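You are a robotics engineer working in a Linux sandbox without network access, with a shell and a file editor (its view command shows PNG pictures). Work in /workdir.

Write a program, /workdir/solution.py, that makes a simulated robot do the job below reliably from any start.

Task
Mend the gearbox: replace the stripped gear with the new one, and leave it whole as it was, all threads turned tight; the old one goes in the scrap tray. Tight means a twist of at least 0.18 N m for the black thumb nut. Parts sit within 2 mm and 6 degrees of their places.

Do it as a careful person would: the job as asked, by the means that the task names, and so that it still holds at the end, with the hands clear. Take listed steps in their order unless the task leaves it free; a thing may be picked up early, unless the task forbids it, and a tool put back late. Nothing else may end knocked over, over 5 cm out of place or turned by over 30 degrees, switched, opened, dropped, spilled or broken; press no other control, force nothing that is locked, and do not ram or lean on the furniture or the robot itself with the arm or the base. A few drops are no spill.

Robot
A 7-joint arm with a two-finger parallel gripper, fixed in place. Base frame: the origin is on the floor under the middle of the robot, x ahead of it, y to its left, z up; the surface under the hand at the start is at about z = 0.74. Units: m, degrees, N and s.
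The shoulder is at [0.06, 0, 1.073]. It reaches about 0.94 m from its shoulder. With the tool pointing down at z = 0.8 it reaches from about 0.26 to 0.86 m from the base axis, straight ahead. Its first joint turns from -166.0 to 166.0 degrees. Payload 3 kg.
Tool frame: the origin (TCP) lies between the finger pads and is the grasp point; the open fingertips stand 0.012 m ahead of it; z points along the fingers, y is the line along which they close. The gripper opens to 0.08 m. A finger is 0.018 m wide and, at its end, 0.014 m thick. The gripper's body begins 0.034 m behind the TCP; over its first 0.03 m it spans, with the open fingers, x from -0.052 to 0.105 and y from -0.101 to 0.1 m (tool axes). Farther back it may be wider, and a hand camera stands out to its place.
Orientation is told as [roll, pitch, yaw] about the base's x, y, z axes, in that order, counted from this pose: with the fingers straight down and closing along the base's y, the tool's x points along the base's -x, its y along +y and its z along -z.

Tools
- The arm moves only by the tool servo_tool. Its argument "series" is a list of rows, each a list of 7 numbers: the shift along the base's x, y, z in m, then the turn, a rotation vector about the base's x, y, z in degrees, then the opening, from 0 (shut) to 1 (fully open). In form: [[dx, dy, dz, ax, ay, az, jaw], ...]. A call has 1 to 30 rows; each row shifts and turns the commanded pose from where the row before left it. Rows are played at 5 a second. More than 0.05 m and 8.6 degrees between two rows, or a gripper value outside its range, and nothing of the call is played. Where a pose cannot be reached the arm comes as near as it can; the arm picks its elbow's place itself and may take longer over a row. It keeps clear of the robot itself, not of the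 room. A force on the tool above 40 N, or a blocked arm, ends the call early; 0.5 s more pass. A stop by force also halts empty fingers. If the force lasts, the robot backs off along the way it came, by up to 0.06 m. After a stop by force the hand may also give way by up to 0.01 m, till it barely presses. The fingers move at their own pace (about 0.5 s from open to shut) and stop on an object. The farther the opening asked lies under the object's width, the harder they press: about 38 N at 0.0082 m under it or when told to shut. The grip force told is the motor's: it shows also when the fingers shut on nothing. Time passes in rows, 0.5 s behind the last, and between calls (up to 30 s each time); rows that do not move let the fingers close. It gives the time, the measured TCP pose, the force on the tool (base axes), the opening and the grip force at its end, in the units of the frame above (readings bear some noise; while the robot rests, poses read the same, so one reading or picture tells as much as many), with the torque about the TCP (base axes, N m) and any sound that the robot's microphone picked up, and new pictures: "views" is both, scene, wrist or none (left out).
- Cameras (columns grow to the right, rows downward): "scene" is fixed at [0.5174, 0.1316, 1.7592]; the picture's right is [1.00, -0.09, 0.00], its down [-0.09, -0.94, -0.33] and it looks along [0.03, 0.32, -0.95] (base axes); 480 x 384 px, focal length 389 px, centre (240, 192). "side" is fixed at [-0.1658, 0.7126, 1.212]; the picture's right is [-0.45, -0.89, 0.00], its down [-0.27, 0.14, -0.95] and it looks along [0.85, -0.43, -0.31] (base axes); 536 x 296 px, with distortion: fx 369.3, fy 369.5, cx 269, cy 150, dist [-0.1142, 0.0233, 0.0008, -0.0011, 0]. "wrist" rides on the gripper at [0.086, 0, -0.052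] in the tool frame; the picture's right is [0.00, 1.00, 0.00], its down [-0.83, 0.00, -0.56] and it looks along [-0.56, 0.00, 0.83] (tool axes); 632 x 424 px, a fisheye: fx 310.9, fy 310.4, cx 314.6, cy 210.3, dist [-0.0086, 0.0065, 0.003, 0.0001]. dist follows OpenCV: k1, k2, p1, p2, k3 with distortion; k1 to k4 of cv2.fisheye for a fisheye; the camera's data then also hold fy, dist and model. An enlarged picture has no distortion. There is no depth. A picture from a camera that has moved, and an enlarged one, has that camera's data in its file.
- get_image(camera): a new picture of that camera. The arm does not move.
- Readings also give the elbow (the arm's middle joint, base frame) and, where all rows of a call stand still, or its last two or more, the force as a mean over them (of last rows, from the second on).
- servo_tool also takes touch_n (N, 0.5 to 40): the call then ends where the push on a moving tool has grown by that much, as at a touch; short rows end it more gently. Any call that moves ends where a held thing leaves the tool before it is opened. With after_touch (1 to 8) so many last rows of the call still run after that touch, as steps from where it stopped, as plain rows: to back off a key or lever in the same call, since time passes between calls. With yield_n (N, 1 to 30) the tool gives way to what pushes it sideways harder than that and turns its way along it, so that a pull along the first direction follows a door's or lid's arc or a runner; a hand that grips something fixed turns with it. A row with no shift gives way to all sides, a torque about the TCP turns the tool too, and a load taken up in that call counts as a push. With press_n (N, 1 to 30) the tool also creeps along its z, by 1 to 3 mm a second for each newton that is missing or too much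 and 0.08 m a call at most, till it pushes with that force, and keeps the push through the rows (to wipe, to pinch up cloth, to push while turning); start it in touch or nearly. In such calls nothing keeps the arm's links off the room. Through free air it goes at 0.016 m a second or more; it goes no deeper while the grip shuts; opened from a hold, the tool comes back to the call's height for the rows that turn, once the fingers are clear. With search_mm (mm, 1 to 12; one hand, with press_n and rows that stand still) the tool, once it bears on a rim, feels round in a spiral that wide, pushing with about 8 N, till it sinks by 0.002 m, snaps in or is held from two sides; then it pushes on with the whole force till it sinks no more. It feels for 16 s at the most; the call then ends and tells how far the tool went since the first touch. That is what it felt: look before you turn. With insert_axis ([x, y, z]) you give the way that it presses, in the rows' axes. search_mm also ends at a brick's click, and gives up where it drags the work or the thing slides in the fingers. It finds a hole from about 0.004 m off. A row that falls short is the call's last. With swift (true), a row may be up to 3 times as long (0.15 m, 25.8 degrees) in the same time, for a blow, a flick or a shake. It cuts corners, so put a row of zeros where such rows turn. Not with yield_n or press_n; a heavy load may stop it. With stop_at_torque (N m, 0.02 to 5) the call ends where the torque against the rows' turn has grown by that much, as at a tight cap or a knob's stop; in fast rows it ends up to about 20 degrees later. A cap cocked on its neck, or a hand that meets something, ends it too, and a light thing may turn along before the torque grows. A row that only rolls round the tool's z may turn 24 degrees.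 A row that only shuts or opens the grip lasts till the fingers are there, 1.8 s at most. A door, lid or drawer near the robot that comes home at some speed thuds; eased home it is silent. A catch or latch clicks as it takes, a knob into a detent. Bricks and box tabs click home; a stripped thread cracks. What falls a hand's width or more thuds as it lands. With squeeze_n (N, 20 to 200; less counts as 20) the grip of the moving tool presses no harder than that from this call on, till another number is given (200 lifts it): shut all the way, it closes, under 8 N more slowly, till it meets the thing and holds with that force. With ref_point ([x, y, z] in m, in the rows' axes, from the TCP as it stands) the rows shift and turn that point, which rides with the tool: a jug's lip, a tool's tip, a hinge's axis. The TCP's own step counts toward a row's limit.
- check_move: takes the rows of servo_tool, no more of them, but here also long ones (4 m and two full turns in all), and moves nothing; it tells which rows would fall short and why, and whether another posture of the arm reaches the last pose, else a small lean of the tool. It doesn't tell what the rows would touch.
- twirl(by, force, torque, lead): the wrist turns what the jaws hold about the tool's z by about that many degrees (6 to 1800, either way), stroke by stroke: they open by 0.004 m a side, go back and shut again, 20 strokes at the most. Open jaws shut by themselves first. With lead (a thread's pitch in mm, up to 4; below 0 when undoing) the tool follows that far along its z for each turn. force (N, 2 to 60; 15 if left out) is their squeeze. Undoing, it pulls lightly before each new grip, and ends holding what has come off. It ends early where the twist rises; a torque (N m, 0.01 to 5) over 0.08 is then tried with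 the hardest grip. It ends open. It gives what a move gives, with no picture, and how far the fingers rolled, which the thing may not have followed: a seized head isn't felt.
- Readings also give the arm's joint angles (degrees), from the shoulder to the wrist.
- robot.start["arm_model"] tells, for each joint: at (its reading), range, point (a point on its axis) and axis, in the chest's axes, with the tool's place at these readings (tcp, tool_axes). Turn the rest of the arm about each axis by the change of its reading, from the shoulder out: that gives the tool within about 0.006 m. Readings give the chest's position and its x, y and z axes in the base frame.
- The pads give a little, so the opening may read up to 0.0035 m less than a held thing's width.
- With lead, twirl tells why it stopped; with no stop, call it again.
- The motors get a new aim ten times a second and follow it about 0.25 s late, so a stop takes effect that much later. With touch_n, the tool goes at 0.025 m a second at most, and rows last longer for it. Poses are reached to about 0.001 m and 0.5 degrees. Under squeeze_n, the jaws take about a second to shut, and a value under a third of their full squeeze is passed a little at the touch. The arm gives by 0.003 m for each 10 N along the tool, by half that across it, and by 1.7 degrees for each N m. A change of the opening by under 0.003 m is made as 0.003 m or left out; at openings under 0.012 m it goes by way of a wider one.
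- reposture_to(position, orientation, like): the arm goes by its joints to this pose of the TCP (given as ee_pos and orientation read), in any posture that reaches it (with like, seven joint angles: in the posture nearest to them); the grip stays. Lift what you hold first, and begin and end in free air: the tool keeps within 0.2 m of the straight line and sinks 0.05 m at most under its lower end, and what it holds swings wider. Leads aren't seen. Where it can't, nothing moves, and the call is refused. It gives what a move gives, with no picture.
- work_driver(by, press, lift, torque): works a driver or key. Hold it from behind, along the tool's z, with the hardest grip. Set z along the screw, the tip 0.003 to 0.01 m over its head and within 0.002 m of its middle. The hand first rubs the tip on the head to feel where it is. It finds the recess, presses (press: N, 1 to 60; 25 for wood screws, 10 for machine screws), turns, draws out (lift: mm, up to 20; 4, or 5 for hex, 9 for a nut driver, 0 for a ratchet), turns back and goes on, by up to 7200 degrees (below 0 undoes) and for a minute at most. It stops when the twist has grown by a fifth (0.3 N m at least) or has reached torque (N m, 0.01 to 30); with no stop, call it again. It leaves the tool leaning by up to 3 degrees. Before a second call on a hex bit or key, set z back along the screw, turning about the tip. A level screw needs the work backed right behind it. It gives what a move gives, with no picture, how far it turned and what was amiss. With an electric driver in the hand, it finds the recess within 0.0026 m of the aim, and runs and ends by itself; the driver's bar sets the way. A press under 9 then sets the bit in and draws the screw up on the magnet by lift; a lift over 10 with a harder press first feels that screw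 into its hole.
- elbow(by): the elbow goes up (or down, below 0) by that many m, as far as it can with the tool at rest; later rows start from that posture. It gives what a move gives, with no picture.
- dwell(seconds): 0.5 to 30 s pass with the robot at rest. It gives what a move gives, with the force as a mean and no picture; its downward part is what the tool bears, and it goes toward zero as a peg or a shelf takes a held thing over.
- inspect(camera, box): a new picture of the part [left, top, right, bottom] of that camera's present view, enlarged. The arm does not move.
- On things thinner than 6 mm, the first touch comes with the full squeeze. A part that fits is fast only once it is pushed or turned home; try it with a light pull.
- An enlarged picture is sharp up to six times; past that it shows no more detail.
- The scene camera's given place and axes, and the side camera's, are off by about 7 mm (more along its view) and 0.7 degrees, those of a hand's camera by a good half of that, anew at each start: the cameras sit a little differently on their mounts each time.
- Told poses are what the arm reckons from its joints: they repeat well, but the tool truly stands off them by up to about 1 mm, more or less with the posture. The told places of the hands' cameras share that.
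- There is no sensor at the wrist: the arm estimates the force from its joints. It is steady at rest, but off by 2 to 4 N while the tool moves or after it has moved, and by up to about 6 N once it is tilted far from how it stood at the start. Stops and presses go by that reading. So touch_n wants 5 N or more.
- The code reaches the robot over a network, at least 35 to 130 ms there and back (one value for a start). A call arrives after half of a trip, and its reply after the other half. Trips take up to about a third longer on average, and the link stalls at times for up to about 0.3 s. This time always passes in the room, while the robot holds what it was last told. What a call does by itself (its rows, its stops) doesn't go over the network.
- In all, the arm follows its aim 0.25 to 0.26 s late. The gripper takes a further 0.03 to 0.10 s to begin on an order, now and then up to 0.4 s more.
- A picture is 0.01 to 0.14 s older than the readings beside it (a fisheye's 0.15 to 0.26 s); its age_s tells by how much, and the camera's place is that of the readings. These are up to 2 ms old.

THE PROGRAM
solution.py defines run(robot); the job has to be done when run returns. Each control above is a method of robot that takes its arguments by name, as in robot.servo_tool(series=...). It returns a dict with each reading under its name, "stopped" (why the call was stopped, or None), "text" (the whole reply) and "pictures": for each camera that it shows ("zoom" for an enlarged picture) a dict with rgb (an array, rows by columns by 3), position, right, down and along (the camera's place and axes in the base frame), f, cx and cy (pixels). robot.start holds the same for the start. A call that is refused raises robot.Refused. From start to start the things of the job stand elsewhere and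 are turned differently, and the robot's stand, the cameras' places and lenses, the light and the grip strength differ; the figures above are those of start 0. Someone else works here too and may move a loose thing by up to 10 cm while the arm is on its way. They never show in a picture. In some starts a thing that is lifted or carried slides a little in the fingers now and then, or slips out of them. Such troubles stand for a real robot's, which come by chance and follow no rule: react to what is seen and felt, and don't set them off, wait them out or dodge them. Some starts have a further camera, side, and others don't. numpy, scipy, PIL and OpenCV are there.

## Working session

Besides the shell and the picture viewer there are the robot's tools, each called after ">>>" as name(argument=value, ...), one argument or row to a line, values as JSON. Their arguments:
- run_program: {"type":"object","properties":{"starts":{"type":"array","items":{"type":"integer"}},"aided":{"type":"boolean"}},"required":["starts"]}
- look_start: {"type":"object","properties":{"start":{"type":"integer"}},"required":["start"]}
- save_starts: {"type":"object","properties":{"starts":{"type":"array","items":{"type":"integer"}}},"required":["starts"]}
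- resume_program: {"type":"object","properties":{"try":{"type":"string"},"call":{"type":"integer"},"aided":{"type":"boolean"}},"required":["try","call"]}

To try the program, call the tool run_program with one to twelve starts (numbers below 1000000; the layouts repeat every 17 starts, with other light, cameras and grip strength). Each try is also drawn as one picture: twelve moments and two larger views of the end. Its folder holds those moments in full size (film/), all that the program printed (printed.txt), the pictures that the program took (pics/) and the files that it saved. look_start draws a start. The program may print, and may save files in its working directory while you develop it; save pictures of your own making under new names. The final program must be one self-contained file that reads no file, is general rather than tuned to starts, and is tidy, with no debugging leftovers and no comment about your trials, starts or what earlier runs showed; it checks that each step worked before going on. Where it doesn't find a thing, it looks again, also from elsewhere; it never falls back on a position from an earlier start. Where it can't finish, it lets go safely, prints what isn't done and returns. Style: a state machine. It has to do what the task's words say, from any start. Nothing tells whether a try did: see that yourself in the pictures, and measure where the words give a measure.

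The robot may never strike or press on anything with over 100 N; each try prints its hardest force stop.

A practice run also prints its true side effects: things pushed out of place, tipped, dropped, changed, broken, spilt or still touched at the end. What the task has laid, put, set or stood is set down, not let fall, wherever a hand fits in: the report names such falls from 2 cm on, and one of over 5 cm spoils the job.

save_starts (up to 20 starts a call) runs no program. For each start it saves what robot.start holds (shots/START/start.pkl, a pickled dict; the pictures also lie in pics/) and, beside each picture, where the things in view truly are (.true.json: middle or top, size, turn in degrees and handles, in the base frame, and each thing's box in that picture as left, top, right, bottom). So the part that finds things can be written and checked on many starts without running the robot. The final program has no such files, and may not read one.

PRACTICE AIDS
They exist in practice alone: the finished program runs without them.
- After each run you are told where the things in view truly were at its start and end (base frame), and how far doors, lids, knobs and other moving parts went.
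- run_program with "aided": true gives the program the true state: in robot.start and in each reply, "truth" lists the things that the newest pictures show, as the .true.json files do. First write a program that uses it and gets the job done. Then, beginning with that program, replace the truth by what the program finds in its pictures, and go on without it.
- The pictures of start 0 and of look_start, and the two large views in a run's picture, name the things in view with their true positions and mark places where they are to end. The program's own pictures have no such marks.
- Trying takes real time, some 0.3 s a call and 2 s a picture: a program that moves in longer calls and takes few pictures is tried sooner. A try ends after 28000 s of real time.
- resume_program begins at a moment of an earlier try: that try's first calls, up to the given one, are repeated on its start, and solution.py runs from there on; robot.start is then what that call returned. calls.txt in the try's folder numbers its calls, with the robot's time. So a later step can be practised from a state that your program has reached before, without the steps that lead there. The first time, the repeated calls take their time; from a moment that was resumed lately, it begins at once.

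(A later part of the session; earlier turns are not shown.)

```bash
cd /workdir; python3 st.py 23 | cut -c1-520; grep -E "# (examine|found|SETBACK|plan|PICK|park gap|in tray|look scrap)|left the tool" runs/023_start0/log.txt | sed -E 's/^[0-9]+ servo.*\| ?/SLIP /' | cut -c1-150 | awk 'NR>3 && NR<75'
```

```text
0 t5668 held 381s 5.2m minq 0.53 h:top plat 0.69 l:stripped gaps [0.1, 0.1, 1.0, 0.2, 0.5] | SLIP right thu +6s 0.06m z0.858; !the fingers met something over the right thumb nut; SLIP right thu +6s 0.05m z0.794; SLIP stripped  +10s 0.19m z0.864; SLIP stripped  +5s 0.10m z0.808; SLIP new gear +12s 0.26m z0.851; SLIP spacer +5s 0.20m z0.827; SLIP double ge +4s 0.04m z0.809
10 t1009 held 165s 3.1m minq 0.03 l:spacer 0.70 l:stripped gaps [-0.3, -0.5, -0.1, -0.6, -0.0, -0.1] | SLIP double ge +3s 0.05m z0.835; off spacer [-7.  2.  0.]; !the spacer is not where it was; SLIP top plate +3s 0.04m z0.794; SLIP right thu +5s 0.08m z0.836
11 t1151 held 200s 3.4m minq 0.64 l:stripped 0.70 h:top plat gaps [0.3, 0.0, -0.2, -0.8, -0.1, 0.0] | SLIP top plate +8s 0.07m z0.862; SLIP double ge +5s 0.07m z0.863; SLIP double ge +8s 0.11m z0.858; SLIP stripped  +15s 0.25m z0.856
13 t1125 held 175s 3.1m minq 0.65 l:stripped 0.66 l:stripped gaps [0.3, 0.2, 0.3, -0.2, 0.4, 0.5] | SLIP right thu +3s 0.04m z0.860; SLIP spacer +7s 0.09m z0.847; SLIP spacer +6s 0.07m z0.819; SLIP left thum +7s 0.12m z0.854
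14 t1133 held 184s 3.3m minq 0.73 l:stripped 0.76 h:top plat gaps [-0.3, 0.2, 0.3, -0.7, 0.4, -0.2] | SLIP stripped  +9s 0.20m z0.867; SLIP new gear +2s 0.02m z0.782; SLIP new gear +7s 0.18m z0.871; SLIP new gear +6s 0.14m z0.869; SLIP new gear +11s 0.14m z0.837
15 t1167 held 185s 3.6m minq 0.66 l:stripped 0.67 l:stripped gaps [32.7, 0.4, 0.2, 0.4, -0.1, 0.4, 0.3] | SLIP right thu +5s 0.05m z0.861; SLIP stripped  +4s 0.06m z0.844; SLIP stripped  +8s 0.14m z0.858; SLIP stripped  +8s 0.18m z0.847; SLIP left thum +4s 0.05m z0.808
16 t1236 held 197s 3.3m minq 0.74 l:stripped 0.78 l:stripped gaps [0.2, -0.0, 0.4, 0.1, 0.4, 0.5] | SLIP right thu +6s 0.06m z0.861; SLIP double ge +5s 0.07m z0.862; SLIP double ge +9s 0.19m z0.846; SLIP spacer +7s 0.07m z0.849
174 t2027 held 118s 2.0m minq 0.63 l:stripped 0.66 l:top plat gaps [0.5, 0.8, 0.6] | SLIP left thum +7s 0.11m z0.831; SLIP top plate +8s 0.10m z0.847; !the fingers met something over the top plate; !the fingers do not hold the top plate; SLIP new gear +6s 0.08m z0.835; SLIP double ge +4s 0.05m z0.818
   # PICK right thumb nut
   # plan [ 0.16   -0.1    -0.0355] roll -109.997 lean 0.0 span 0.024 over 0.0 crowd 0.0 cost 0.241
89 servo {'n': 4} 241.5 [0.6846, 0.3905, 0.8579] [0.1, -0.1, -173.4] F [-1.46, 0.29, 0.58] Mz 0.16 w 0.0 29.9 j 14 24 -143 e1.21 stopped in row 1: the
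   # SETBACK the arm was stopped in row 1: the held thing left the tool (injected)
   # examine right thumb nut [ 0.1431  0.0105 -0.05  ] [ 0.1417  0.0091 -0.043 ] tilt 179.728 0.704
   # examine right thumb nut [ 0.0954 -0.03   -0.05  ] [ 0.0603 -0.0247 -0.022 ] tilt 93.96 0.563
   # examine right thumb nut [ 0.07  -0.022 -0.05 ] [ 0.0564 -0.0247 -0.0206] tilt 91.832 0.583
   # examine right thumb nut [ 0.07   0.022 -0.05 ] [ 0.0573  0.0219 -0.0191] tilt 75.917 0.5
   # examine right thumb nut [-0.    -0.022 -0.05 ] [-0.0131 -0.0248 -0.0185] tilt 83.808 0.577
   # examine right thumb nut [ 0.     0.022 -0.05 ] [-0.02    0.0198 -0.0129] tilt 121.689 0.59
   # examine right thumb nut [-0.07  -0.022 -0.05 ] [-0.0347 -0.0263 -0.0153] tilt 75.179 0.628
   # examine right thumb nut [-0.07   0.022 -0.05 ] [-0.0288  0.021  -0.0169] tilt 106.833 0.747
   # found right thumb nut lying astray
   # plan [-0.0288  0.0222 -0.0093] roll -3.024 lean 27.0 span 0.025 over 0.0 crowd 100.991 cost 124.261
   # SETBACK the fingers met something over the right thumb nut
   # examine right thumb nut [ 0.144   0.0105 -0.05  ] [ 0.1417  0.0092 -0.0433] tilt 179.509 0.727
   # examine right thumb nut [-0.0288  0.021  -0.05  ] [-0.0155  0.0268  0.0011] tilt 75.895 0.416
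   # examine right thumb nut [ 0.     0.022 -0.05 ] [-0.0046  0.0258  0.0004] tilt 78.246 0.475
   # examine right thumb nut [-0.07   0.022 -0.05 ] [-0.0289  0.0206 -0.0156] tilt 105.923 0.65
   # examine right thumb nut [-0.    -0.022 -0.05 ] [-0.0371 -0.0247 -0.023 ] tilt 96.161 0.63
   # examine right thumb nut [-0.07  -0.022 -0.05 ] [-0.0363 -0.025  -0.02  ] tilt 75.822 0.642
   # examine right thumb nut [ 0.07   0.022 -0.05 ] [ 0.0726  0.0146 -0.0193] tilt 100.296 0.504
   # examine right thumb nut [ 0.07  -0.022 -0.05 ] [ 0.0561 -0.0246 -0.0208] tilt 92.717 0.597
   # found right thumb nut lying astray
   # plan [ 0.1363  0.0056 -0.0361] roll 40.305 lean 3.0 span 0.025 over 0.0 crowd 7.5 cost 86.544
   # SETBACK the fingers met something over the right thumb nut
   # examine right thumb nut [ 0.1426  0.011  -0.05  ] [ 0.1418  0.009  -0.0433] tilt 179.341 0.711
   # examine right thumb nut [ 0.1417  0.0092 -0.05  ] [ 0.1417  0.0092 -0.0435] tilt 179.287 0.733
   # examine right thumb nut [ 0.07   0.022 -0.05 ] [ 0.0521  0.0216 -0.017 ] tilt 100.846 0.537
   # examine right thumb nut [ 0.07  -0.022 -0.05 ] [ 0.0562 -0.0247 -0.0206] tilt 92.624 0.594
   # examine right thumb nut [ 0.     0.022 -0.05 ] [-0.0236  0.0217 -0.0174] tilt 104.125 0.659
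   # examine right thumb nut [-0.    -0.022 -0.05 ] [-0.0327 -0.0244 -0.0234] tilt 96.163 0.664
   # examine right thumb nut [-0.07   0.022 -0.05 ] [-0.0287  0.0207 -0.0159] tilt 104.676 0.646
   # examine right thumb nut [-0.07  -0.022 -0.05 ] [-0.0362 -0.0245 -0.0212] tilt 75.731 0.669
   # found right thumb nut lying astray
   # plan [ 0.1432  0.0048 -0.0363] roll 24.808 lean 15.0 span 0.025 over 0.0 crowd 12.452 cost 85.59
   # SETBACK the fingers met something over the right thumb nut
   # examine right thumb nut [ 0.143   0.0112 -0.05  ] [ 0.1416  0.009  -0.0433] tilt 177.733 0.712
   # examine right thumb nut [ 0.1417  0.0092 -0.05  ] [ 0.1418  0.0091 -0.0434] tilt 177.691 0.717
   # examine right thumb nut [ 0.07   0.022 -0.05 ] [ 0.0728  0.0146 -0.0196] tilt 100.096 0.483
   # examine right thumb nut [ 0.07  -0.022 -0.05 ] [ 0.0565 -0.0244 -0.021 ] tilt 92.872 0.61
   # examine right thumb nut [ 0.     0.022 -0.05 ] [-0.0006  0.0296 -0.0026] tilt 75.493 0.444
   # examine right thumb nut [-0.    -0.022 -0.05 ] [-0.0133 -0.0249 -0.0192] tilt 84.174 0.602
   # examine right thumb nut [-0.07   0.022 -0.05 ] [-0.0552  0.0189 -0.0093] tilt 108.093 0.596
   # examine right thumb nut [-0.07  -0.022 -0.05 ] [-0.0323 -0.0244 -0.0183] tilt 91.666 0.55
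   # found right thumb nut lying astray
   # plan [ 0.1415  0.0088 -0.0359] roll -154.981 lean 3.0 span 0.025 over 0.0 crowd 7.5 cost 86.398
   # SETBACK the fingers met something over the right thumb nut
   # examine right thumb nut [ 0.144   0.0115 -0.05  ] [ 0.1415  0.0091 -0.0435] tilt 179.058 0.728
   # examine right thumb nut [ 0.1418  0.0091 -0.05  ] [ 0.142   0.0091 -0.0432] tilt 178.756 0.737
   # examine right thumb nut [ 0.07   0.022 -0.05 ] [ 0.0767  0.0074 -0.018 ] tilt 73.922 0.569
   # examine right thumb nut [ 0.07  -0.022 -0.05 ] [ 0.0563 -0.0244 -0.0221] tilt 92.748 0.584
   # examine right thumb nut [ 0.     0.022 -0.05 ] [-0.0197  0.0198 -0.013 ] tilt 121.806 0.621
   # examine right thumb nut [-0.    -0.022 -0.05 ] [-0.0123 -0.0248 -0.0188] tilt 83.76 0.628
   # examine right thumb nut [-0.07   0.022 -0.05 ] [-0.0571  0.0204 -0.015 ] tilt 115.1 0.625
   # examine right thumb nut [-0.07  -0.022 -0.05 ] [-0.0328 -0.0259 -0.0157] tilt 74.484 0.636
   # found right thumb nut lying astray
   # plan [ 0.1444  0.0141 -0.0354] roll 9.929 lean 3.0 span 0.025 over 0.0 crowd 7.5 cost 87.037
   # SETBACK the fingers met something over the right thumb nut
   # examine right thumb nut [ 0.144   0.0115 -0.05  ] [ 0.1418  0.0091 -0.043 ] tilt 178.013 0.719
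   # examine right thumb nut [ 0.142   0.0091 -0.05  ] [ 0.1418  0.0091 -0.0434] tilt 178.29 0.737
   # examine right thumb nut [ 0.07   0.022 -0.05 ] [ 0.0521  0.0219 -0.0166] tilt 100.404 0.58
   # examine right thumb nut [ 0.07  -0.022 -0.05 ] [ 0.057  -0.0245 -0.0212] tilt 91.738 0.587
   # examine right thumb nut [ 0.     0.022 -0.05 ] [-0.0199  0.0199 -0.0127] tilt 118.731 0.626
   # examine right thumb nut [-0.    -0.022 -0.05 ] [-0.0121 -0.0245 -0.0197] tilt 84.04 0.604
   # examine right thumb nut [-0.07   0.022 -0.05 ] [-0.0302  0.0225 -0.0206] tilt 108.628 0.767
   # found right thumb nut lying astray
   # plan [-0.0302  0.0253 -0.0137] roll -182.112 lean 15.0 span 0.025 over 0.0 crowd 111.766 cost 152.309
   # SETBACK the fingers met something over the right thumb nut
   # examine right thumb nut [ 0.1421  0.0115 -0.05  ] [ 0.1419  0.0092 -0.0432] tilt 178.236 0.734
   # examine right thumb nut [-0.0302  0.0225 -0.05  ] [-0.0519  0.0191 -0.0085] tilt 105.229 0.582
```

View /workdir/runs/023_start0/film.png

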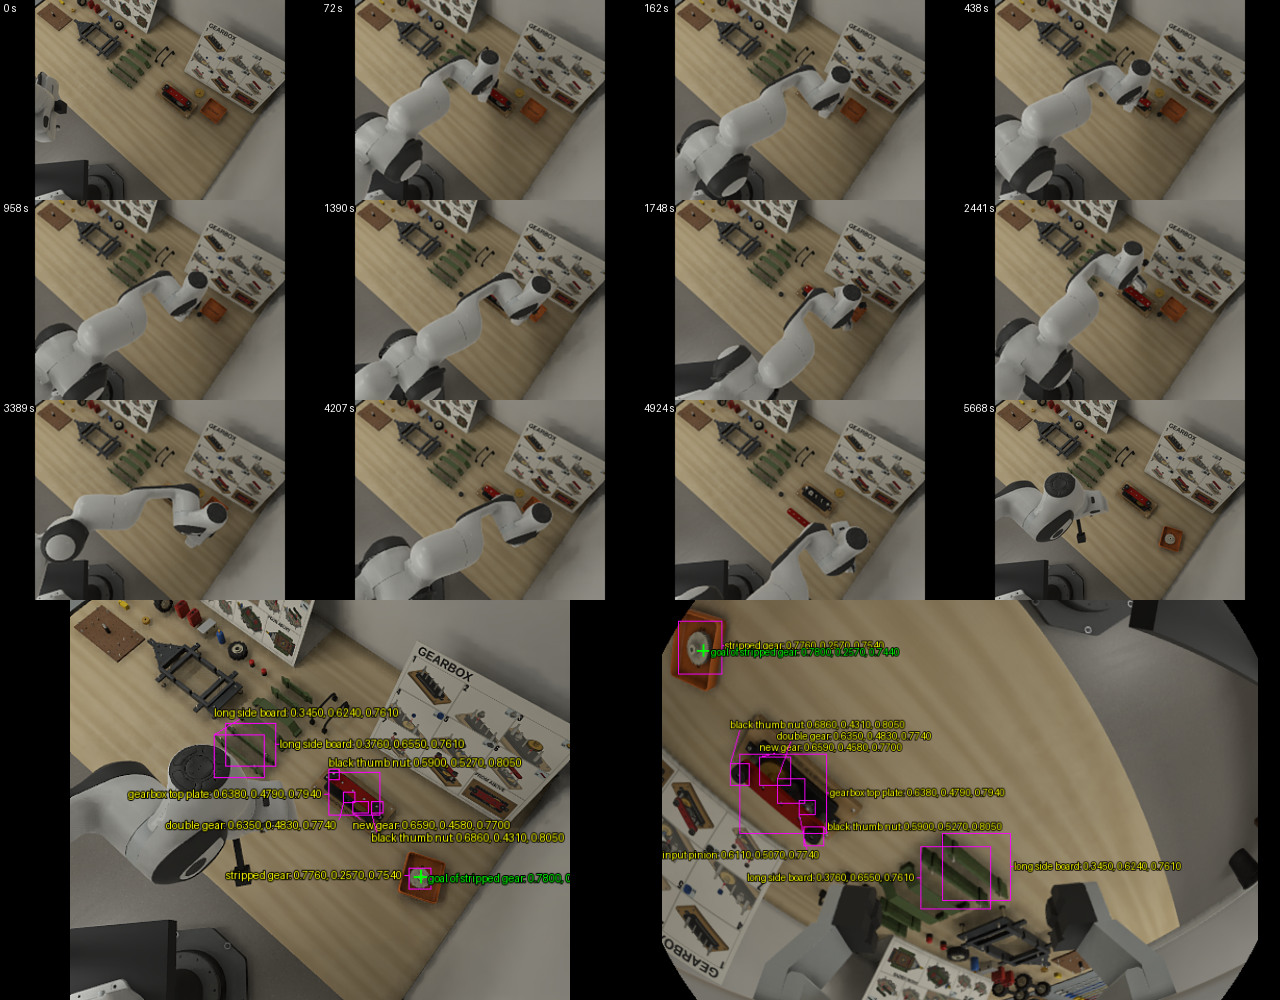

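```bash
cd /workdir; ls; wc -l src/*; cat build.sh; cat src/00_head.py src/10_view.py src/20_shapes.py
```

```text
__pycache__
build.sh
dev.py
e1.py
ev.sh
explib.py
lib.py
log.txt
mont.py
old
pics
pr.sh
runs
shots
show.py
solution.py
src
st.py
start0
sub.py
tmp
  114 src/00_head.py
   59 src/10_view.py
  152 src/20_shapes.py
  164 src/30_fit.py
  165 src/40_bench.py
  272 src/50_arm.py
  114 src/55_parts.py
  117 src/56_site.py
  244 src/57_hand.py
  123 src/58_sight.py
  442 src/60_job.py
   64 src/90_dev.py
 2030 total
cd /workdir; if [ "$1" = final ]; then cat src/[0-8]*.py > solution.py; else cat src/*.py > solution.py; fi; python3 -m py_compile solution.py
"""Mend the gearbox: take it apart, scrap the stripped gear, build it up with the new one.

Lengths are in metres and angles in degrees, in the robot's base frame unless said otherwise.
"""
from contextlib import suppress
from dataclasses import dataclass, field, replace
from functools import cached_property
from itertools import permutations, product

import cv2
import numpy as np
from scipy import ndimage
from scipy.spatial.transform import Rotation

MM = 0.001
EAST, NORTH, UP = np.eye(3)


# ---------------------------------------------------------------------------------- geometry

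def turn(vector):
    """Matrix of a rotation vector in degrees."""
    return Rotation.from_rotvec(np.asarray(vector, float), degrees=True).as_matrix()


def wrap(angle):
    return (angle + 180.0) % 360.0 - 180.0


def unit(vector):
    return vector / (np.linalg.norm(vector, axis=-1, keepdims=True) + 1e-12)


def heading(angle):
    return np.array([np.cos(np.radians(angle)), np.sin(np.radians(angle)), 0.0])


def bearing(vector):
    return float(np.degrees(np.arctan2(vector[1], vector[0])))


def apart(a, b):
    """Distance between two points as seen from above."""
    return float(np.hypot(a[0] - b[0], a[1] - b[1]))


def steps(reach, step):
    """Evenly spaced numbers that reach equally far below and above zero."""
    count = int(round(reach / step))
    return np.arange(-count, count + 1) * step


def grid(first, along_first, second, along_second):
    """Shifts on a grid spanned by two directions."""
    return (np.multiply.outer(along_first, first)[:, None] + np.multiply.outer(along_second, second)).reshape(-1, 3)


def level_shifts(reach, step):
    return grid(EAST, steps(reach, step), NORTH, steps(reach, step))


def length_along(corners):
    return np.append(0.0, np.cumsum(np.linalg.norm(np.diff(corners, axis=0), axis=1) + 1e-9))


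def spread_along(corners, count):
    """Evenly spaced points on the line through the corners, the last of them at its end."""
    lengths = length_along(corners)
    wanted = np.linspace(0.0, lengths[-1], count + 1)[1:]
    return np.column_stack([np.interp(wanted, lengths, values) for values in np.transpose(corners)])


class Pose:
    """A rigid frame: its origin, and its axes as columns."""

    def __init__(self, origin=(0, 0, 0), axes=np.eye(3)):
        self.origin = np.array(origin, float)
        self.axes = np.array(axes, float)

    @classmethod
    def level(cls, origin, yaw=0.0):
        return cls(origin, turn([0, 0, yaw]))

    def __call__(self, points):
        return np.asarray(points, float) @ self.axes.T + self.origin

    def __matmul__(self, other):
        return Pose(self(other.origin), self.axes @ other.axes)

    def inverse(self):
        return Pose(-self.axes.T @ self.origin, self.axes.T)

    def local(self, points):
        return (np.asarray(points, float) - self.origin) @ self.axes

    def moved(self, step):
        """This frame after a shift and a turn (six numbers) in its own axes."""
        return self @ Pose(step[:3], turn(step[3:]))

    def shifted(self, vector):
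        return Pose(self.origin + vector, self.axes)

    def twist_to(self, other):
        """The rotation vector that turns this frame into the other."""
        return Rotation.from_matrix(other.axes @ self.axes.T).as_rotvec(degrees=True)

    @property
    def yaw(self):
        return bearing(self.axes[:, 0])

    @property
    def tilt(self):
        return float(np.degrees(np.arccos(np.clip(self.axes[2, 2], -1, 1))))


# ---------------------------------------------------------------------------------- pictures

class View:
    """One picture with its camera; `mount` is how the camera truly sits against its told place."""

    def __init__(self, picture, mount=np.zeros(6)):
        self.lens = {key: picture.get(key) for key in ("f", "fy", "cx", "cy", "dist", "model")}
        self.rgb = np.asarray(picture["rgb"])
        axes = np.column_stack([picture[key] for key in ("right", "down", "along")])
        self.told = Pose(picture["position"], Rotation.from_matrix(axes).as_matrix())
        self.camera = self.told.moved(mount)
        self.smoothed = {}

    def project(self, points, camera=None):
        x, y, z = np.moveaxis((camera or self.camera).local(points), -1, 0)
        lens, k = self.lens, self.lens["dist"]
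        if lens["model"] == "fisheye":
            radius = np.hypot(x, y) + 1e-9
            angle = np.arctan2(radius, z)
            scale = angle * np.polyval([*k[::-1], 1.0], angle ** 2) / radius
        else:
            scale = 1.0 / np.maximum(z, 1e-4)
            if k is not None:
                square = np.minimum((x * x + y * y) * scale ** 2, 2.0)
                scale = scale * np.polyval([k[4], k[1], k[0], 1.0], square)
        return np.stack([lens["cx"] + lens["f"] * scale * x - 0.5,
                         lens["cy"] + (lens["fy"] or lens["f"]) * scale * y - 0.5], -1)

    def shows(self, pixels, margin=2.0):
        size = np.array(self.rgb.shape[1::-1])
        return np.all((pixels > margin) & (pixels < size - 1 - margin), -1)

    def pixels_per_metre(self, point):
        return self.lens["f"] / np.linalg.norm(point - self.camera.origin)

    def shades(self, blur):
        """The smoothed logarithm of the colours, and the slope in it that is mere grain."""
        blur = round(blur, 1)
        if blur not in self.smoothed:
            shades = np.log(cv2.GaussianBlur(self.rgb.astype(np.float32), (0, 0), blur) + 12.0)
            grain = np.median(np.linalg.norm(np.diff(shades[::3], axis=1), axis=-1))
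            self.smoothed[blur] = shades, 3.0 * float(grain) + 0.012 / blur
        return self.smoothed[blur]

    def edge_directions(self, blur):
        """Per pixel the direction across an edge, as a doubled angle; its length tells how clear it is."""
        fine = max(0.8, 0.6 * blur)
        shades, grain = self.shades(fine)
        gx, gy = (cv2.Sobel(shades, cv2.CV_32F, dx, 1 - dx) / 8 for dx in (1, 0))
        xx, xy, yy = (gx * gx).sum(-1), (gx * gy).sum(-1), (gy * gy).sum(-1)
        directions = np.dstack([xx - yy, 2 * xy]) / (xx + yy + grain ** 2)[..., None]
        return cv2.GaussianBlur(directions, (0, 0), 0.6 * blur)


def sample(image, pixels):
    """The image at a two-dimensional array of pixel places; zero outside."""
    return cv2.remap(image, pixels.astype(np.float32), None, cv2.INTER_LINEAR)


# ---------------------------------------------------------------------------------- shapes

@dataclass(frozen=True)
class Prism:
    """An upright body in millimetres: a disc of this radius, drawn out by `stretch` each way."""
    radius: float
    low: float
    high: float
    x: float = 0.0
    y: float = 0.0
    stretch: tuple = (0.0, 0.0)

    def gap(self, points):
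        """Level distance of points (in mm) from the outline; below zero inside."""
        beyond = np.abs(points[..., :2] - [self.x, self.y]) - self.stretch
        inside = np.minimum(beyond.max(-1), 0)
        return np.linalg.norm(np.maximum(beyond, 0), axis=-1) + inside - self.radius

    def hides(self, points, eye):
        """Whether the lines from points to the eye (all in mm) pass through the body."""
        rays = eye - points
        ends = (np.array([self.low + 0.1, self.high - 0.1]) - points[:, 2:]) / (rays[:, 2:] + 1e-9)
        first, last = np.clip(np.sort(ends, 1), 0, 1).T
        nearest = np.sum(([self.x, self.y] - points[:, :2]) * rays[:, :2], 1) / (np.sum(rays[:, :2] ** 2, 1) + 1e-9)
        parts = np.column_stack([np.clip(nearest, first, last), np.linspace(first, last, 5).T])
        return (last > first) & np.any(self.gap(points[:, None] + parts[..., None] * rays[:, None]) < -0.1, 1)

    def rim(self, height, spacing):
        """Short segments round the outline at a height."""
        quarter = np.linspace(0, np.pi / 2, max(3, int(1.6 * self.radius / spacing)) + 1)
        corners = []
        for k, sign in enumerate([(1, 1), (-1, 1), (-1, -1), (1, -1)]):
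            angle = quarter + k * np.pi / 2
            arc = self.radius * np.column_stack([np.cos(angle), np.sin(angle)])
            corners.append(arc + np.multiply(sign, self.stretch) + [self.x, self.y])
        return ring(np.concatenate(corners), height, spacing)

    def flanks(self, eye, spacing):
        """Short segments along the two lines where a round body ends as seen from the eye."""
        towards = eye[:2] - [self.x, self.y]
        if any(self.stretch) or np.linalg.norm(towards) < 1.2 * self.radius:
            return np.zeros((0, 2, 3))
        swing = np.degrees(np.arccos(self.radius / np.linalg.norm(towards)))
        feet = [self.radius * heading(bearing(towards) + s) + [self.x, self.y, 0] for s in (swing, -swing)]
        return np.concatenate([line(foot + self.low * UP, foot + self.high * UP, spacing) for foot in feet])


def within(points, bodies, depth=0.0):
    """Which points lie at least so many millimetres deep in any of the bodies, given as (pose, prism)."""
    found = np.zeros(points.shape[:-1], bool)
    for pose, body in bodies:
        local = pose.local(points) / MM
        found |= (body.gap(local) < -depth) & (body.low + depth < local[..., 2]) & (local[..., 2] < body.high - depth)
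    return found


def line(start, end, spacing):
    count = int(np.ceil(np.linalg.norm(end - start) / spacing - 1e-6))
    points = np.linspace(start, end, count + 1)
    return np.stack([points[:-1], points[1:]], 1)


def ring(corners, height, spacing):
    corners = np.column_stack([corners, np.full(len(corners), height)])
    return np.concatenate([line(a, b, spacing) for a, b in zip(corners, np.roll(corners, -1, 0))])


def toothed(count, wheel, face):
    """Segments round the teeth on one face of a wheel, and down their tips."""
    angles = (np.arange(count)[:, None] + [-0.36, -0.12, 0.12, 0.36]).ravel() * 2 * np.pi / count
    radii = wheel.radius + np.tile([0.0, 2.25, 2.25, 0.0], count)
    corners = radii[:, None] * np.column_stack([np.cos(angles), np.sin(angles)])
    tips = [line(np.append(tip, wheel.low), np.append(tip, wheel.high), 3.0) for tip in corners[radii > wheel.radius]]
    return np.concatenate([ring(corners, face, 5.0)] + tips)


class Shape:
    """The edges of a thing, in millimetres from the middle of its underside."""

    def __init__(self, bodies, holes=(), spacing=1.0, edgeless=()):
        self.bodies, self.solids, self.spacing = list(bodies), [*bodies, *edgeless], spacing
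        rims = [body.rim(z, spacing) for body in bodies for z in (body.low, body.high)]
        self.edges = np.concatenate(rims + [hole.rim(hole.high, spacing / 2) for hole in holes])
        self.height = max(body.high for body in self.solids) * MM
        self.smooth = self

    def edges_facing(self, eye):
        return np.concatenate([self.edges] + [body.flanks(eye, self.spacing) for body in self.bodies])

    def outline(self, pose, eye, screens=()):
        """The segments seen from the eye, in the thing's frame (m); screens are (pose, prism) in the way."""
        own_eye = pose.local(eye) / MM
        segments = self.edges_facing(own_eye)
        middles = segments.mean(1)
        hidden = np.any([body.hides(middles, own_eye) for body in self.solids], 0)
        for frame, body in screens:
            hidden |= body.hides(frame.local(pose(middles * MM)) / MM, frame.local(eye) / MM)
        return segments[~hidden] * MM

    def evidence(self, outline):
        """How much a match of this outline counts, against one with more or fewer of the edges in sight."""
        return float(np.sqrt(len(outline) / (0.75 * len(self.edges))))


class Gear(Shape):
    """A hub on a toothed wheel; `hub` has the hub's edges alone, `smooth` takes the wheels for plain discs."""

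    def __init__(self, hub, wheel, teeth, pinions=()):
        holes = [bore(hub.high + 0.1), bore(-0.1)]
        super().__init__([hub], holes, edgeless=[wheel, *pinions])
        self.teeth, self.wheel = teeth, wheel
        self.faces = [toothed(teeth, wheel, face) for face in (wheel.low, wheel.high)]
        self.hub = Shape([hub], holes, edgeless=[wheel, *pinions])
        self.smooth = Shape([hub] + [replace(disc, radius=disc.radius + 1.4) for disc in (wheel, *pinions)], holes, 1.5)

    def edges_facing(self, eye):
        return np.concatenate([super().edges_facing(eye), self.faces[int(eye[2] > self.wheel.low)]])


def bore(height, x=0.0, radius=3.3):
    return Prism(radius, 0.0, height, x)


# Places along the gearbox's plate, from its middle.
STUDS = (-68.0, 68.0)
SHAFTS = PINION_SHAFT, DOUBLE_SHAFT, OUTPUT_SHAFT = -39.0, -5.0, 29.6

PLATE_BODY = Prism(12.0, 0.0, 8.0, stretch=(66.0, 5.0))
SHAFT_HOLES = [bore(8.0, x, 3.6) for x in SHAFTS]
PLATE = Shape([PLATE_BODY], SHAFT_HOLES + [bore(8.0, x, 3.6) for x in STUDS], spacing=2.0)
CLOSED_TOP = Shape([PLATE_BODY] + [Prism(12.6, 11.0, 22.0, x) for x in STUDS],
                   SHAFT_HOLES + [bore(22.0, x) for x in STUDS], spacing=2.0)
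NUT = Shape([Prism(12.6, 3.0, 14.0), Prism(7.0, 0.0, 3.0)], [bore(14.0), bore(-0.1)])
SPACER = Shape([Prism(6.8, 0.0, 8.8)], [bore(z, radius=3.15) for z in (8.9, -0.1)], spacing=0.7)
GEAR = Gear(Prism(7.9, 8.0, 19.9), Prism(23.75, 0.0, 8.0), 50)
DOUBLE = Gear(Prism(7.9, 15.0, 28.9), Prism(20.75, 9.0, 15.0), 44, [Prism(8.5, 0.0, 9.0)])
TRAY_BODY = Prism(6.0, 0.0, 22.0, stretch=(45.5, 40.5))
TRAY = Shape([], [TRAY_BODY], spacing=6.0, edgeless=[TRAY_BODY])
TRAY_FLOOR = replace(TRAY_BODY, high=4.0)
TRAY_WALLS = ([Prism(2.0, 0.0, 22.0, x=x, stretch=(0.0, 44.5)) for x in (-49.5, 49.5)]
              + [Prism(2.0, 0.0, 22.0, y=y, stretch=(49.5, 0.0)) for y in (-44.5, 44.5)])

# What stays on the gearbox all along, from the middle of its plate's underside.
SHAFT_TOP, STUD_TOP = 6.0, 18.0
BOARD, BASE = Prism(1.0, -50.0, -38.0, stretch=(105.0, 48.0)), Prism(8.0, -38.0, -30.0, stretch=(84.0, 24.0))
LIPS = [Prism(2.0, -30.0, -25.0, y=y, stretch=(70.0, 0.0)) for y in (-30.0, 30.0)]
UPRIGHTS = ([Prism(3.0, -30.0, SHAFT_TOP, x) for x in SHAFTS] + [Prism(3.0, 0.0, STUD_TOP, x) for x in STUDS]
            + [Prism(6.0, -30.0, 0.0, x) for x in STUDS]
            + [Prism(8.0, -30.0, -1.0, PINION_SHAFT), Prism(12.0, -22.0, -14.0, PINION_SHAFT)])
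SUPERSTRUCTURE = [replace(BASE, high=-22.0), Prism(17.0, -22.0, 8.0, stretch=(64.0, 0.0)),
                  *(Prism(13.0, 8.0, 22.0, x) for x in STUDS)]
```

```bash
cd /workdir; cat src/60_job.py
```

```text
# ---------------------------------------------------------------------------------- the job

STROKE = 239.0                  # how far one stroke of the wrist turns a nut
STROKE_ENDS = (ROLL_MIDDLE - 124.0, ROLL_MIDDLE + 115.0)
TIGHT = 0.3                     # N m at which a stroke stops: well over what the job asks, as readings are rough
MOST_SETBACKS, MOST_CHOICES = 20, 200


class Job:
    """A state machine: each state is a method that returns the next one."""

    def __init__(self, robot):
        self.robot = robot
        self.arm, self.site = Arm(robot), Workplace()
        self.hand = Hand(self.arm, self.site)
        self.sight = Sight(self.arm, self.site, self.hand)
        site = self.site
        in_the_way = [*site.nuts, site.plate, site.double, site.spacer]
        self.steps = ([(part, LOOSE) for part in in_the_way] + [(site.old, SCRAPPED)]
                      + [(part, SEATED) for part in [site.new] + in_the_way[::-1]])
        self.lookouts = ([(None, name) for name in robot.start["pictures"]]
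                         + list(product((45.0, 90.0, 135.0, 0.0, -45.0), ("scene", "wrist"))))
        self.rough_box = None
        self.setbacks = self.choices = 0

    @property
    def part(self):
        return self.steps[0][0]

    @property
    def goal(self):
        return self.steps[0][1]

    def run(self):
        state = self.find_gearbox
        while state:
            note("STATE", state.__name__, self.steps and self.part.name)
            try:
                state = state()
            except (Trouble, self.robot.Refused, np.linalg.LinAlgError) as trouble:
                print(f"Setback in {state.__name__}: {trouble}")
                note("SETBACK", trouble)
                self.setbacks += 1
                state = self.after_setback(state, trouble)
        self.report()

    def after_setback(self, state, trouble):
        if state in (self.give_up, self.withdraw):
            return self.withdraw if state == self.give_up else None
        if state in (self.recover, self.rearrange) and self.setbacks > MOST_SETBACKS:
            return self.give_up
        return self.rearrange if isinstance(trouble, Shortfall) else self.recover

    def report(self):
        if not self.steps:
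            print("The gearbox is mended: the new gear is in, both nuts are tight, the old gear is in the tray.")
            return
        print(f"The gearbox is not mended. The {self.part.name} is {self.part.place}. Not done:")
        for part, goal in self.steps:
            print(f"  putting the {part.name} {goal}" + ", tight" * (goal == SEATED and part in self.site.nuts))

    # -------------------------------------------------------------- getting to know the bench

    def find_gearbox(self):
        arm = self.arm
        if not self.lookouts:
            print("The gearbox was not found.")
            return self.give_up
        azimuth, name = self.lookouts.pop(0)
        if azimuth is not None:
            arm.take_posture(azimuth)
        view = arm.picture(name)
        for _, guess in sorted(red_bars(view, arm.shoulder), key=lambda bar: bar[0])[:3]:
            fit = fit_top(arm.enlarged(name, view, view.camera, guess.origin, 0.12), guess, 0.02)
            note("coarse", name, fit.pose.origin, fit.pose.yaw, fit.quality)
            if fit.quality > GOOD_FIT:
                self.rough_box = Pose.level([*fit.pose.origin[:2], guess.origin[2]], fit.pose.yaw)
                return self.measure_gearbox
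        return self.find_gearbox

    def measure_gearbox(self):
        """Views from all round and a touch tell where the gearbox stands and how the camera sits."""
        arm, site, box = self.arm, self.site, self.rough_box
        azimuth = arm.azimuth(box.origin)
        arm.open(FULL_OPENING)
        arm.take_posture(azimuth)
        arm.move(tool_pose(box.origin + 0.16 * UP - 0.03 * heading(azimuth), azimuth - 10), rest=2)
        views = [arm.close_up(box.origin, 0.13)]
        fits = [fit_top(views[0], box, 0.035)]
        if fits[0].quality < GOOD_FIT:
            raise Trouble("the gearbox was not seen from close by")
        site.box = box = Pose.level(fits[0].pose.origin, fits[0].pose.yaw)
        along = self.hand.work_yaw
        for x, yaw in [(0, azimuth - 60), (STUDS[0], azimuth + 20), (0, azimuth + 170), (STUDS[1], along), (0, along)]:
            arm.move(tool_pose(box([x * MM, 0, 0.075]), yaw), rest=2)
            view = arm.close_up(box([x * MM / 3, 0, 0.01]), 0.1)
            fit = fit_top(view, box, 0.02)
            if fit.quality > GOOD_FIT and abs(wrap(fit.pose.yaw - box.yaw)) < 5:
                views.append(view)
                fits.append(fit)
        if len(views) < 4:
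            raise Trouble("the gearbox was not seen from enough sides")
        box = self.sight.calibrate(views, fits)
        arm.move(tool_pose(box([0.012, 0, PLATE.height + FINGERTIP + 0.018]), along), jaw=0.0, rest=1)
        if not arm.feel_down(0.015, 0.02):
            raise Trouble("the top plate was not felt")
        site.set_gearbox(self.sight.calibrate(views, fits, arm.tool.origin[2] - FINGERTIP - PLATE.height))
        arm.rise(0.04, step=0.02)
        return self.survey

    def survey(self):
        """Charts the bench from above and finds the loose things on it."""
        arm, site = self.arm, self.site
        chart, azimuth = Chart(site.bench), arm.azimuth(site.box.origin)
        away = min((site.box.yaw + 90, site.box.yaw - 90), key=lambda yaw: abs(wrap(yaw - azimuth)))
        arm.rise(max(0.0, site.box.origin[2] + 0.09 - arm.aim.origin[2]), step=0.03)
        for back in (0.2, 0.0):
            pose = tool_pose(site.box.origin - back * heading(away) + 0.03 * heading(away - 90) + 0.23 * UP, away)
            if site.chart is None:
                arm.move(pose, step=0.04, rest=2, jaw=FULL_OPENING)
            else:
                self.hand.travel(pose, jaw=FULL_OPENING)
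            chart.add(arm.picture("wrist"))
        site.enter(chart)
        dump("chart", chart=chart, clutter=site.clutter, things=[(t.name, t.place, t.pose) for t in site.things])
        return self.choose

    def search(self):
        """Finds a part that has slipped or been moved."""
        part, fits = self.part, []
        sure = 0.66 if isinstance(part.shape, Gear) else 0.76
        self.survey()
        for spot in self.site.likely_spots(part):
            fits.append(self.sight.examine(part, spot))
            if fits[-1].quality > sure:
                break
        best = max(fits, key=lambda fit: fit.quality)
        if best.quality < sure - 0.08:
            self.setbacks += 6
            raise Trouble(f"the {part.name} was not found")
        self.site.take_note(part, best.pose)
        note("found", part.name, part.place)
        return self.choose

    def search_tray(self):
        self.survey()
        if self.site.tray.place == LOST:
            self.setbacks += 6
            raise Trouble("the scrap tray was not found")
        return self.choose

    # -------------------------------------------------------------- deciding

    def is_done(self, part, goal):
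        return part.place == goal and (goal != SEATED or part.tight)

    def choose(self):
        while self.steps and self.is_done(*self.steps[0]):
            self.steps.pop(0)
        if not self.steps:
            return self.withdraw
        self.choices += 1
        if self.choices > MOST_CHOICES:
            return self.give_up
        part, goal, hand = self.part, self.goal, self.hand
        lacks_tray = goal == SCRAPPED and self.site.tray.place == LOST
        if part.place == HELD:
            if goal == LOOSE or lacks_tray or not hand.proper or (goal == SEATED and hand.tilt > 10.0):
                return self.park
            return self.scrap if goal == SCRAPPED else self.fit
        self.arm.lift_elbow()
        if lacks_tray:
            return self.search_tray
        if part.place == SEATED and part in self.site.nuts:
            return self.screw_on if goal == SEATED else self.unscrew
        return {SEATED: self.take_off, LOOSE: self.fetch, ASTRAY: self.pick_up}.get(part.place, self.search)

    def feel_hand(self):
        """Sees what the hand still holds; an empty one opens."""
        arm, hand = self.arm, self.hand
        arm.play(arm.still(3))
        if hand.part is not None and arm.opening < 0.004:
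            hand.release(LOST)
        if hand.part is None:
            arm.open(min(FULL_OPENING, max(arm.opening + 0.008, 0.03)))
        elif abs(arm.opening - hand.span) > 0.003:
            hand.span, hand.proper = arm.opening, False

    def recover(self):
        """After a setback: up into free air."""
        self.feel_hand()
        self.arm.rise(0.03)
        return self.resume

    def rearrange(self):
        """After the arm has fallen short: back into its working posture."""
        self.feel_hand()
        self.arm.take_posture(self.arm.azimuth((self.site.box or self.arm.aim).origin))
        return self.resume

    def resume(self):
        if self.setbacks > MOST_SETBACKS:
            return self.give_up
        return self.find_gearbox if self.site.bench is None else self.survey if self.site.chart is None else self.choose

    def give_up(self):
        """Sets down what the hand holds."""
        if self.hand.part is not None:
            self.set_down()
            self.hand.let_go(LOOSE)
        return self.withdraw

    def withdraw(self):
        arm = self.arm
        if self.hand.part is not None and arm.feel_down(self.hand.pose.origin[2] - BENCH_HEIGHT, 0.01):
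            self.hand.let_go(ASTRAY)
        arm.take_posture(arm.azimuth(arm.aim.origin))
        return None

    # -------------------------------------------------------------- taking apart

    def look_at_seat(self, part):
        """Measures a part on the gearbox, and with it the place where it will have to go back."""
        self.hand.hover(tool_pose(part.pose.origin + part.grip_height * UP, self.hand.work_yaw), 0.035, part.width + 0.032)
        if not self.sight.look_at(part, 0.003):
            part.place = LOST
            raise Trouble(f"the {part.name} was not seen on the gearbox")
        if apart(part.pose.origin, part.seat.origin) < 2.0 * MM:
            part.seat = Pose([*part.pose.origin[:2], part.seat.origin[2]], (part.seat if part.is_round else part.pose).axes)
            if part is self.site.old:
                self.site.new.seat = part.seat

    def grip_nut(self, nut, roll, squeeze):
        """Shuts the fingers on a nut on its stud, with the wrist wound back for a stroke."""
        arm = self.arm
        place = nut.seat.origin + (nut.unscrewed + nut.grip_height) * UP
        self.hand.come_down(nut, tool_pose(place, arm.azimuth(place) - roll), nut.width)
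        arm.shut(squeeze)

    def turn_nut(self, nut, angle, **options):
        """One stroke, the hand following the thread; tells why it was stopped, if it was."""
        arm, roll = self.arm, self.arm.roll
        self.hand.check_width(nut, nut.width)
        before = nut.unscrewed
        stopped = arm.play(arm.roll_rows(angle, np.clip(before + angle / 360 * PITCH, 0, THREAD_LENGTH) - before), **options)
        turned = roll - arm.roll
        nut.unscrewed = float(np.clip(before + turned / 360 * PITCH, 0, THREAD_LENGTH))
        nut.pose = nut.seat.shifted(nut.unscrewed * UP)
        return stopped, abs(turned)

    def unscrew(self):
        arm, nut = self.arm, self.part
        self.look_at_seat(nut)
        self.grip_nut(nut, STROKE_ENDS[1], UNDO_SQUEEZE)
        nut.tight = False
        for _ in range(20):
            if self.turn_nut(nut, STROKE)[0]:
                raise Trouble("the hand was stopped while undoing a nut")
            if nut.unscrewed >= THREAD_LENGTH and self.comes_free():
                nut.pose = Pose.level(arm.tool.origin - nut.grip_height * UP)
                self.hand.lift(nut)
                return self.choose
            arm.regrip(nut.width + PLAY, -STROKE)
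        raise Trouble("the nut does not come off")

    def comes_free(self):
        """A light pull: a nut whose thread still holds keeps the hand down."""
        arm = self.arm
        arm.play(arm.still(3))
        height, force = arm.tool.origin[2], arm.force[2]
        arm.rise(3.0 * MM, step=1.0 * MM, rest=3)
        free = arm.tool.origin[2] - height > 1.5 * MM and arm.force[2] - force > -6.0
        note("pull", (arm.tool.origin[2] - height) / MM, arm.force[2] - force)
        if not free:
            arm.rise(-3.0 * MM)
        return free

    def take_off(self):
        part, hand = self.part, self.hand
        self.look_at_seat(part)
        hand.take(part, tool_pose(part.pose.origin + part.grip_height * UP, hand.work_yaw), part.width)
        return self.choose

    def set_down(self):
        """Lowers the carried part onto a free piece of the bench."""
        arm, hand, terrain = self.arm, self.hand, self.site.terrain()
        spot = hand.free_spot(terrain)
        yaws = arm.yaws_at(spot) if hand.part.is_round else [hand.work_yaw]
        goal = hand.resting_pose(spot, yaws, terrain, uprightness=0.8)
        hand.hover(goal, CARRY_HEIGHT)
        touched = arm.feel_down(arm.tool.origin[2] - goal.origin[2], 0.008)
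        hand.check_hold()
        gap = arm.tool.origin[2] - goal.origin[2]
        note("park gap", gap / MM, touched)
        if gap > 0.012 and hand.proper:
            self.site.bar(spot)
            hand.proper = False
            raise Trouble("the place on the bench is not free")

    def park(self):
        part, hand = self.part, self.hand
        self.set_down()
        stands = hand.proper and part.toppled(hand.pose) < 12.0
        hand.let_go(LOOSE if stands else LOST)
        part.pose = Pose.level([*part.middle[:2], self.site.bench.origin[2]], part.pose.yaw)
        return self.choose

    def scrap(self):
        """Lays the stripped gear into the tray."""
        arm, hand, gear, tray = self.arm, self.hand, self.part, self.site.tray

        def in_tray():
            floor = tray.pose.origin + TRAY_FLOOR.high * MM * UP - 0.005 * heading(arm.azimuth(tray.pose.origin))
            return hand.resting_pose(floor, arm.yaws_at(floor), self.site.terrain(), uprightness=0.0)

        hand.hover(in_tray(), 0.06)
        if not self.sight.look_at(tray, 0.02):
            tray.place = LOST
            raise Trouble("the scrap tray is not where it was")
        goal = in_tray()
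        hand.hover(goal, 0.03)
        arm.feel_down(arm.tool.origin[2] - goal.origin[2], 0.005)
        hand.check_hold()
        note("tray gap", (arm.tool.origin[2] - goal.origin[2]) / MM)
        if arm.tool.origin[2] - goal.origin[2] > 0.012:
            hand.proper = False
            raise Trouble("the gear did not reach the tray's floor")
        hand.let_go(SCRAPPED)
        gear.pose = Pose.level([*gear.middle[:2], tray.pose.origin[2] + TRAY_FLOOR.high * MM])
        return self.check_tray

    def check_tray(self):
        """A look at the tray, and at the stripped gear in it."""
        gear, tray = self.part, self.site.tray
        self.hand.hover(self.arm.aim, 0.02, jaw=0.05)
        if not self.sight.look_at(tray, 0.01):
            tray.place = LOST
        if not (self.sight.look_at(gear, 0.015) and self.site.in_tray(gear.middle)):
            gear.place = LOST
        note("in tray", gear.place, tray.pose.local(gear.pose.origin))
        return self.choose

    # -------------------------------------------------------------- putting together

    def fetch(self):
        """Takes a part that stands on the bench."""
        part, hand = self.part, self.hand
        hand.hover(hand.proper_grip(part)[0], 0.045, jaw=part.width + 0.032)
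        if not self.sight.look_at(part, 0.012):
            part.place = LOST
            raise Trouble(f"the {part.name} is not where it was")
        self.grasp(part, *hand.proper_grip(part))
        return self.choose

    def pick_up(self):
        """Takes a part that has fallen over, or onto other things."""
        self.grasp(self.part, *self.hand.righting_grip(self.part))
        return self.choose

    def grasp(self, part, grip, span):
        """Takes a loose part; one that the fingers miss has to be found anew."""
        try:
            self.hand.hover(grip, 0.03, jaw=span + PLAY)
            self.hand.take(part, grip, span)
        except Trouble:
            if part.place != HELD:
                part.place = LOST
                self.hand.misses.append(grip)
            raise

    def fit(self):
        """Puts the carried part on its shaft or stud."""
        arm, hand, part, box = self.arm, self.hand, self.part, self.site.box
        part.unscrewed = THREAD_LENGTH if part in self.site.nuts else 0.0
        top, rest = box.origin[2] + part.pin_top * MM, part.seat.shifted(part.unscrewed * UP)
        clear = box.origin[2] + STUD_TOP * MM + 0.012
        hand.travel(hand.fitting_pose([*rest.origin[:2], clear]))
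        for offset in 1.5 * MM * np.array([0 * EAST, 0 * EAST, EAST, -EAST, NORTH, -NORTH]):
            if not self.sight.look_in_hand() or hand.tilt > 10.0:
                break
            goal = hand.fitting_pose([*rest(offset)[:2], top + 0.004])
            arm.move(Pose([*goal.origin[:2], arm.aim.origin[2]], goal.axes))
            arm.move(goal, step=0.008, rest=1)
            arm.settle(goal)
            if self.push_home(rest.origin[2], top):
                hand.let_go(SEATED)
                part.pose = rest
                return self.check_seat
            arm.rise(clear - hand.pose.origin[2], step=0.006, rest=2)
        hand.proper = False
        raise Trouble(f"the {part.name} does not go on")

    def push_home(self, rest, top):
        """Slides the carried part down its pin, with a firmer push where it catches; tells whether it got home."""
        hand = self.hand
        for push in (7.0, 12.0):
            self.arm.feel_down(hand.pose.origin[2] - rest, 0.004, push)
            hand.check_hold()
            note("fit gap", (hand.pose.origin[2] - rest) / MM, self.arm.force)
            if hand.pose.origin[2] < rest + 1.5 * MM:
                return True
            if hand.pose.origin[2] > top - 2.5 * MM:
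                break
        return False

    def check_seat(self):
        """A look at the part just fitted; one that does not sit right is looked for from all round."""
        part, expected = self.part, self.part.pose
        self.arm.play(self.arm.still(2, part.width + 0.032))
        found = self.sight.look_at(part, 0.003, give=0.003)
        note("seat check", found, (part.pose.origin - expected.origin) / MM)
        if not found or np.linalg.norm(part.pose.origin - expected.origin) > 3.0 * MM:
            part.place = LOST
        part.pose = expected
        return self.choose

    def screw_on(self):
        """Turns the nut down until three strokes running are stopped at once by its twist."""
        arm, nut = self.arm, self.part
        self.hand.hover(tool_pose(nut.pose.origin + nut.grip_height * UP, tool_yaw(arm.aim)), 0.03, nut.width + PLAY)
        self.grip_nut(nut, STROKE_ENDS[0], TIGHTEN_SQUEEZE)
        stops = 0
        for _ in range(22):
            stopped, turned = self.turn_nut(nut, -STROKE, stop_at_torque=min(TIGHT, 0.008 * arm.reading["grasp_force"]))
            stops = stops + 1 if stopped and turned < 100.0 else 0
            if stops == 3:
                break
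            arm.regrip(nut.width + PLAY, turned)
        note("screwed", stops, nut.unscrewed / MM)
        if stops < 3 or nut.unscrewed > 1.5 * MM:
            self.steps.insert(0, (nut, LOOSE))
            raise Trouble("the nut does not run down and get tight")
        nut.tight, nut.unscrewed, nut.pose = True, 0.0, nut.seat
        arm.open(nut.width + PLAY)
        arm.rise(0.035)
        return self.check_seat


def run(robot):
    Job(robot).run()
```

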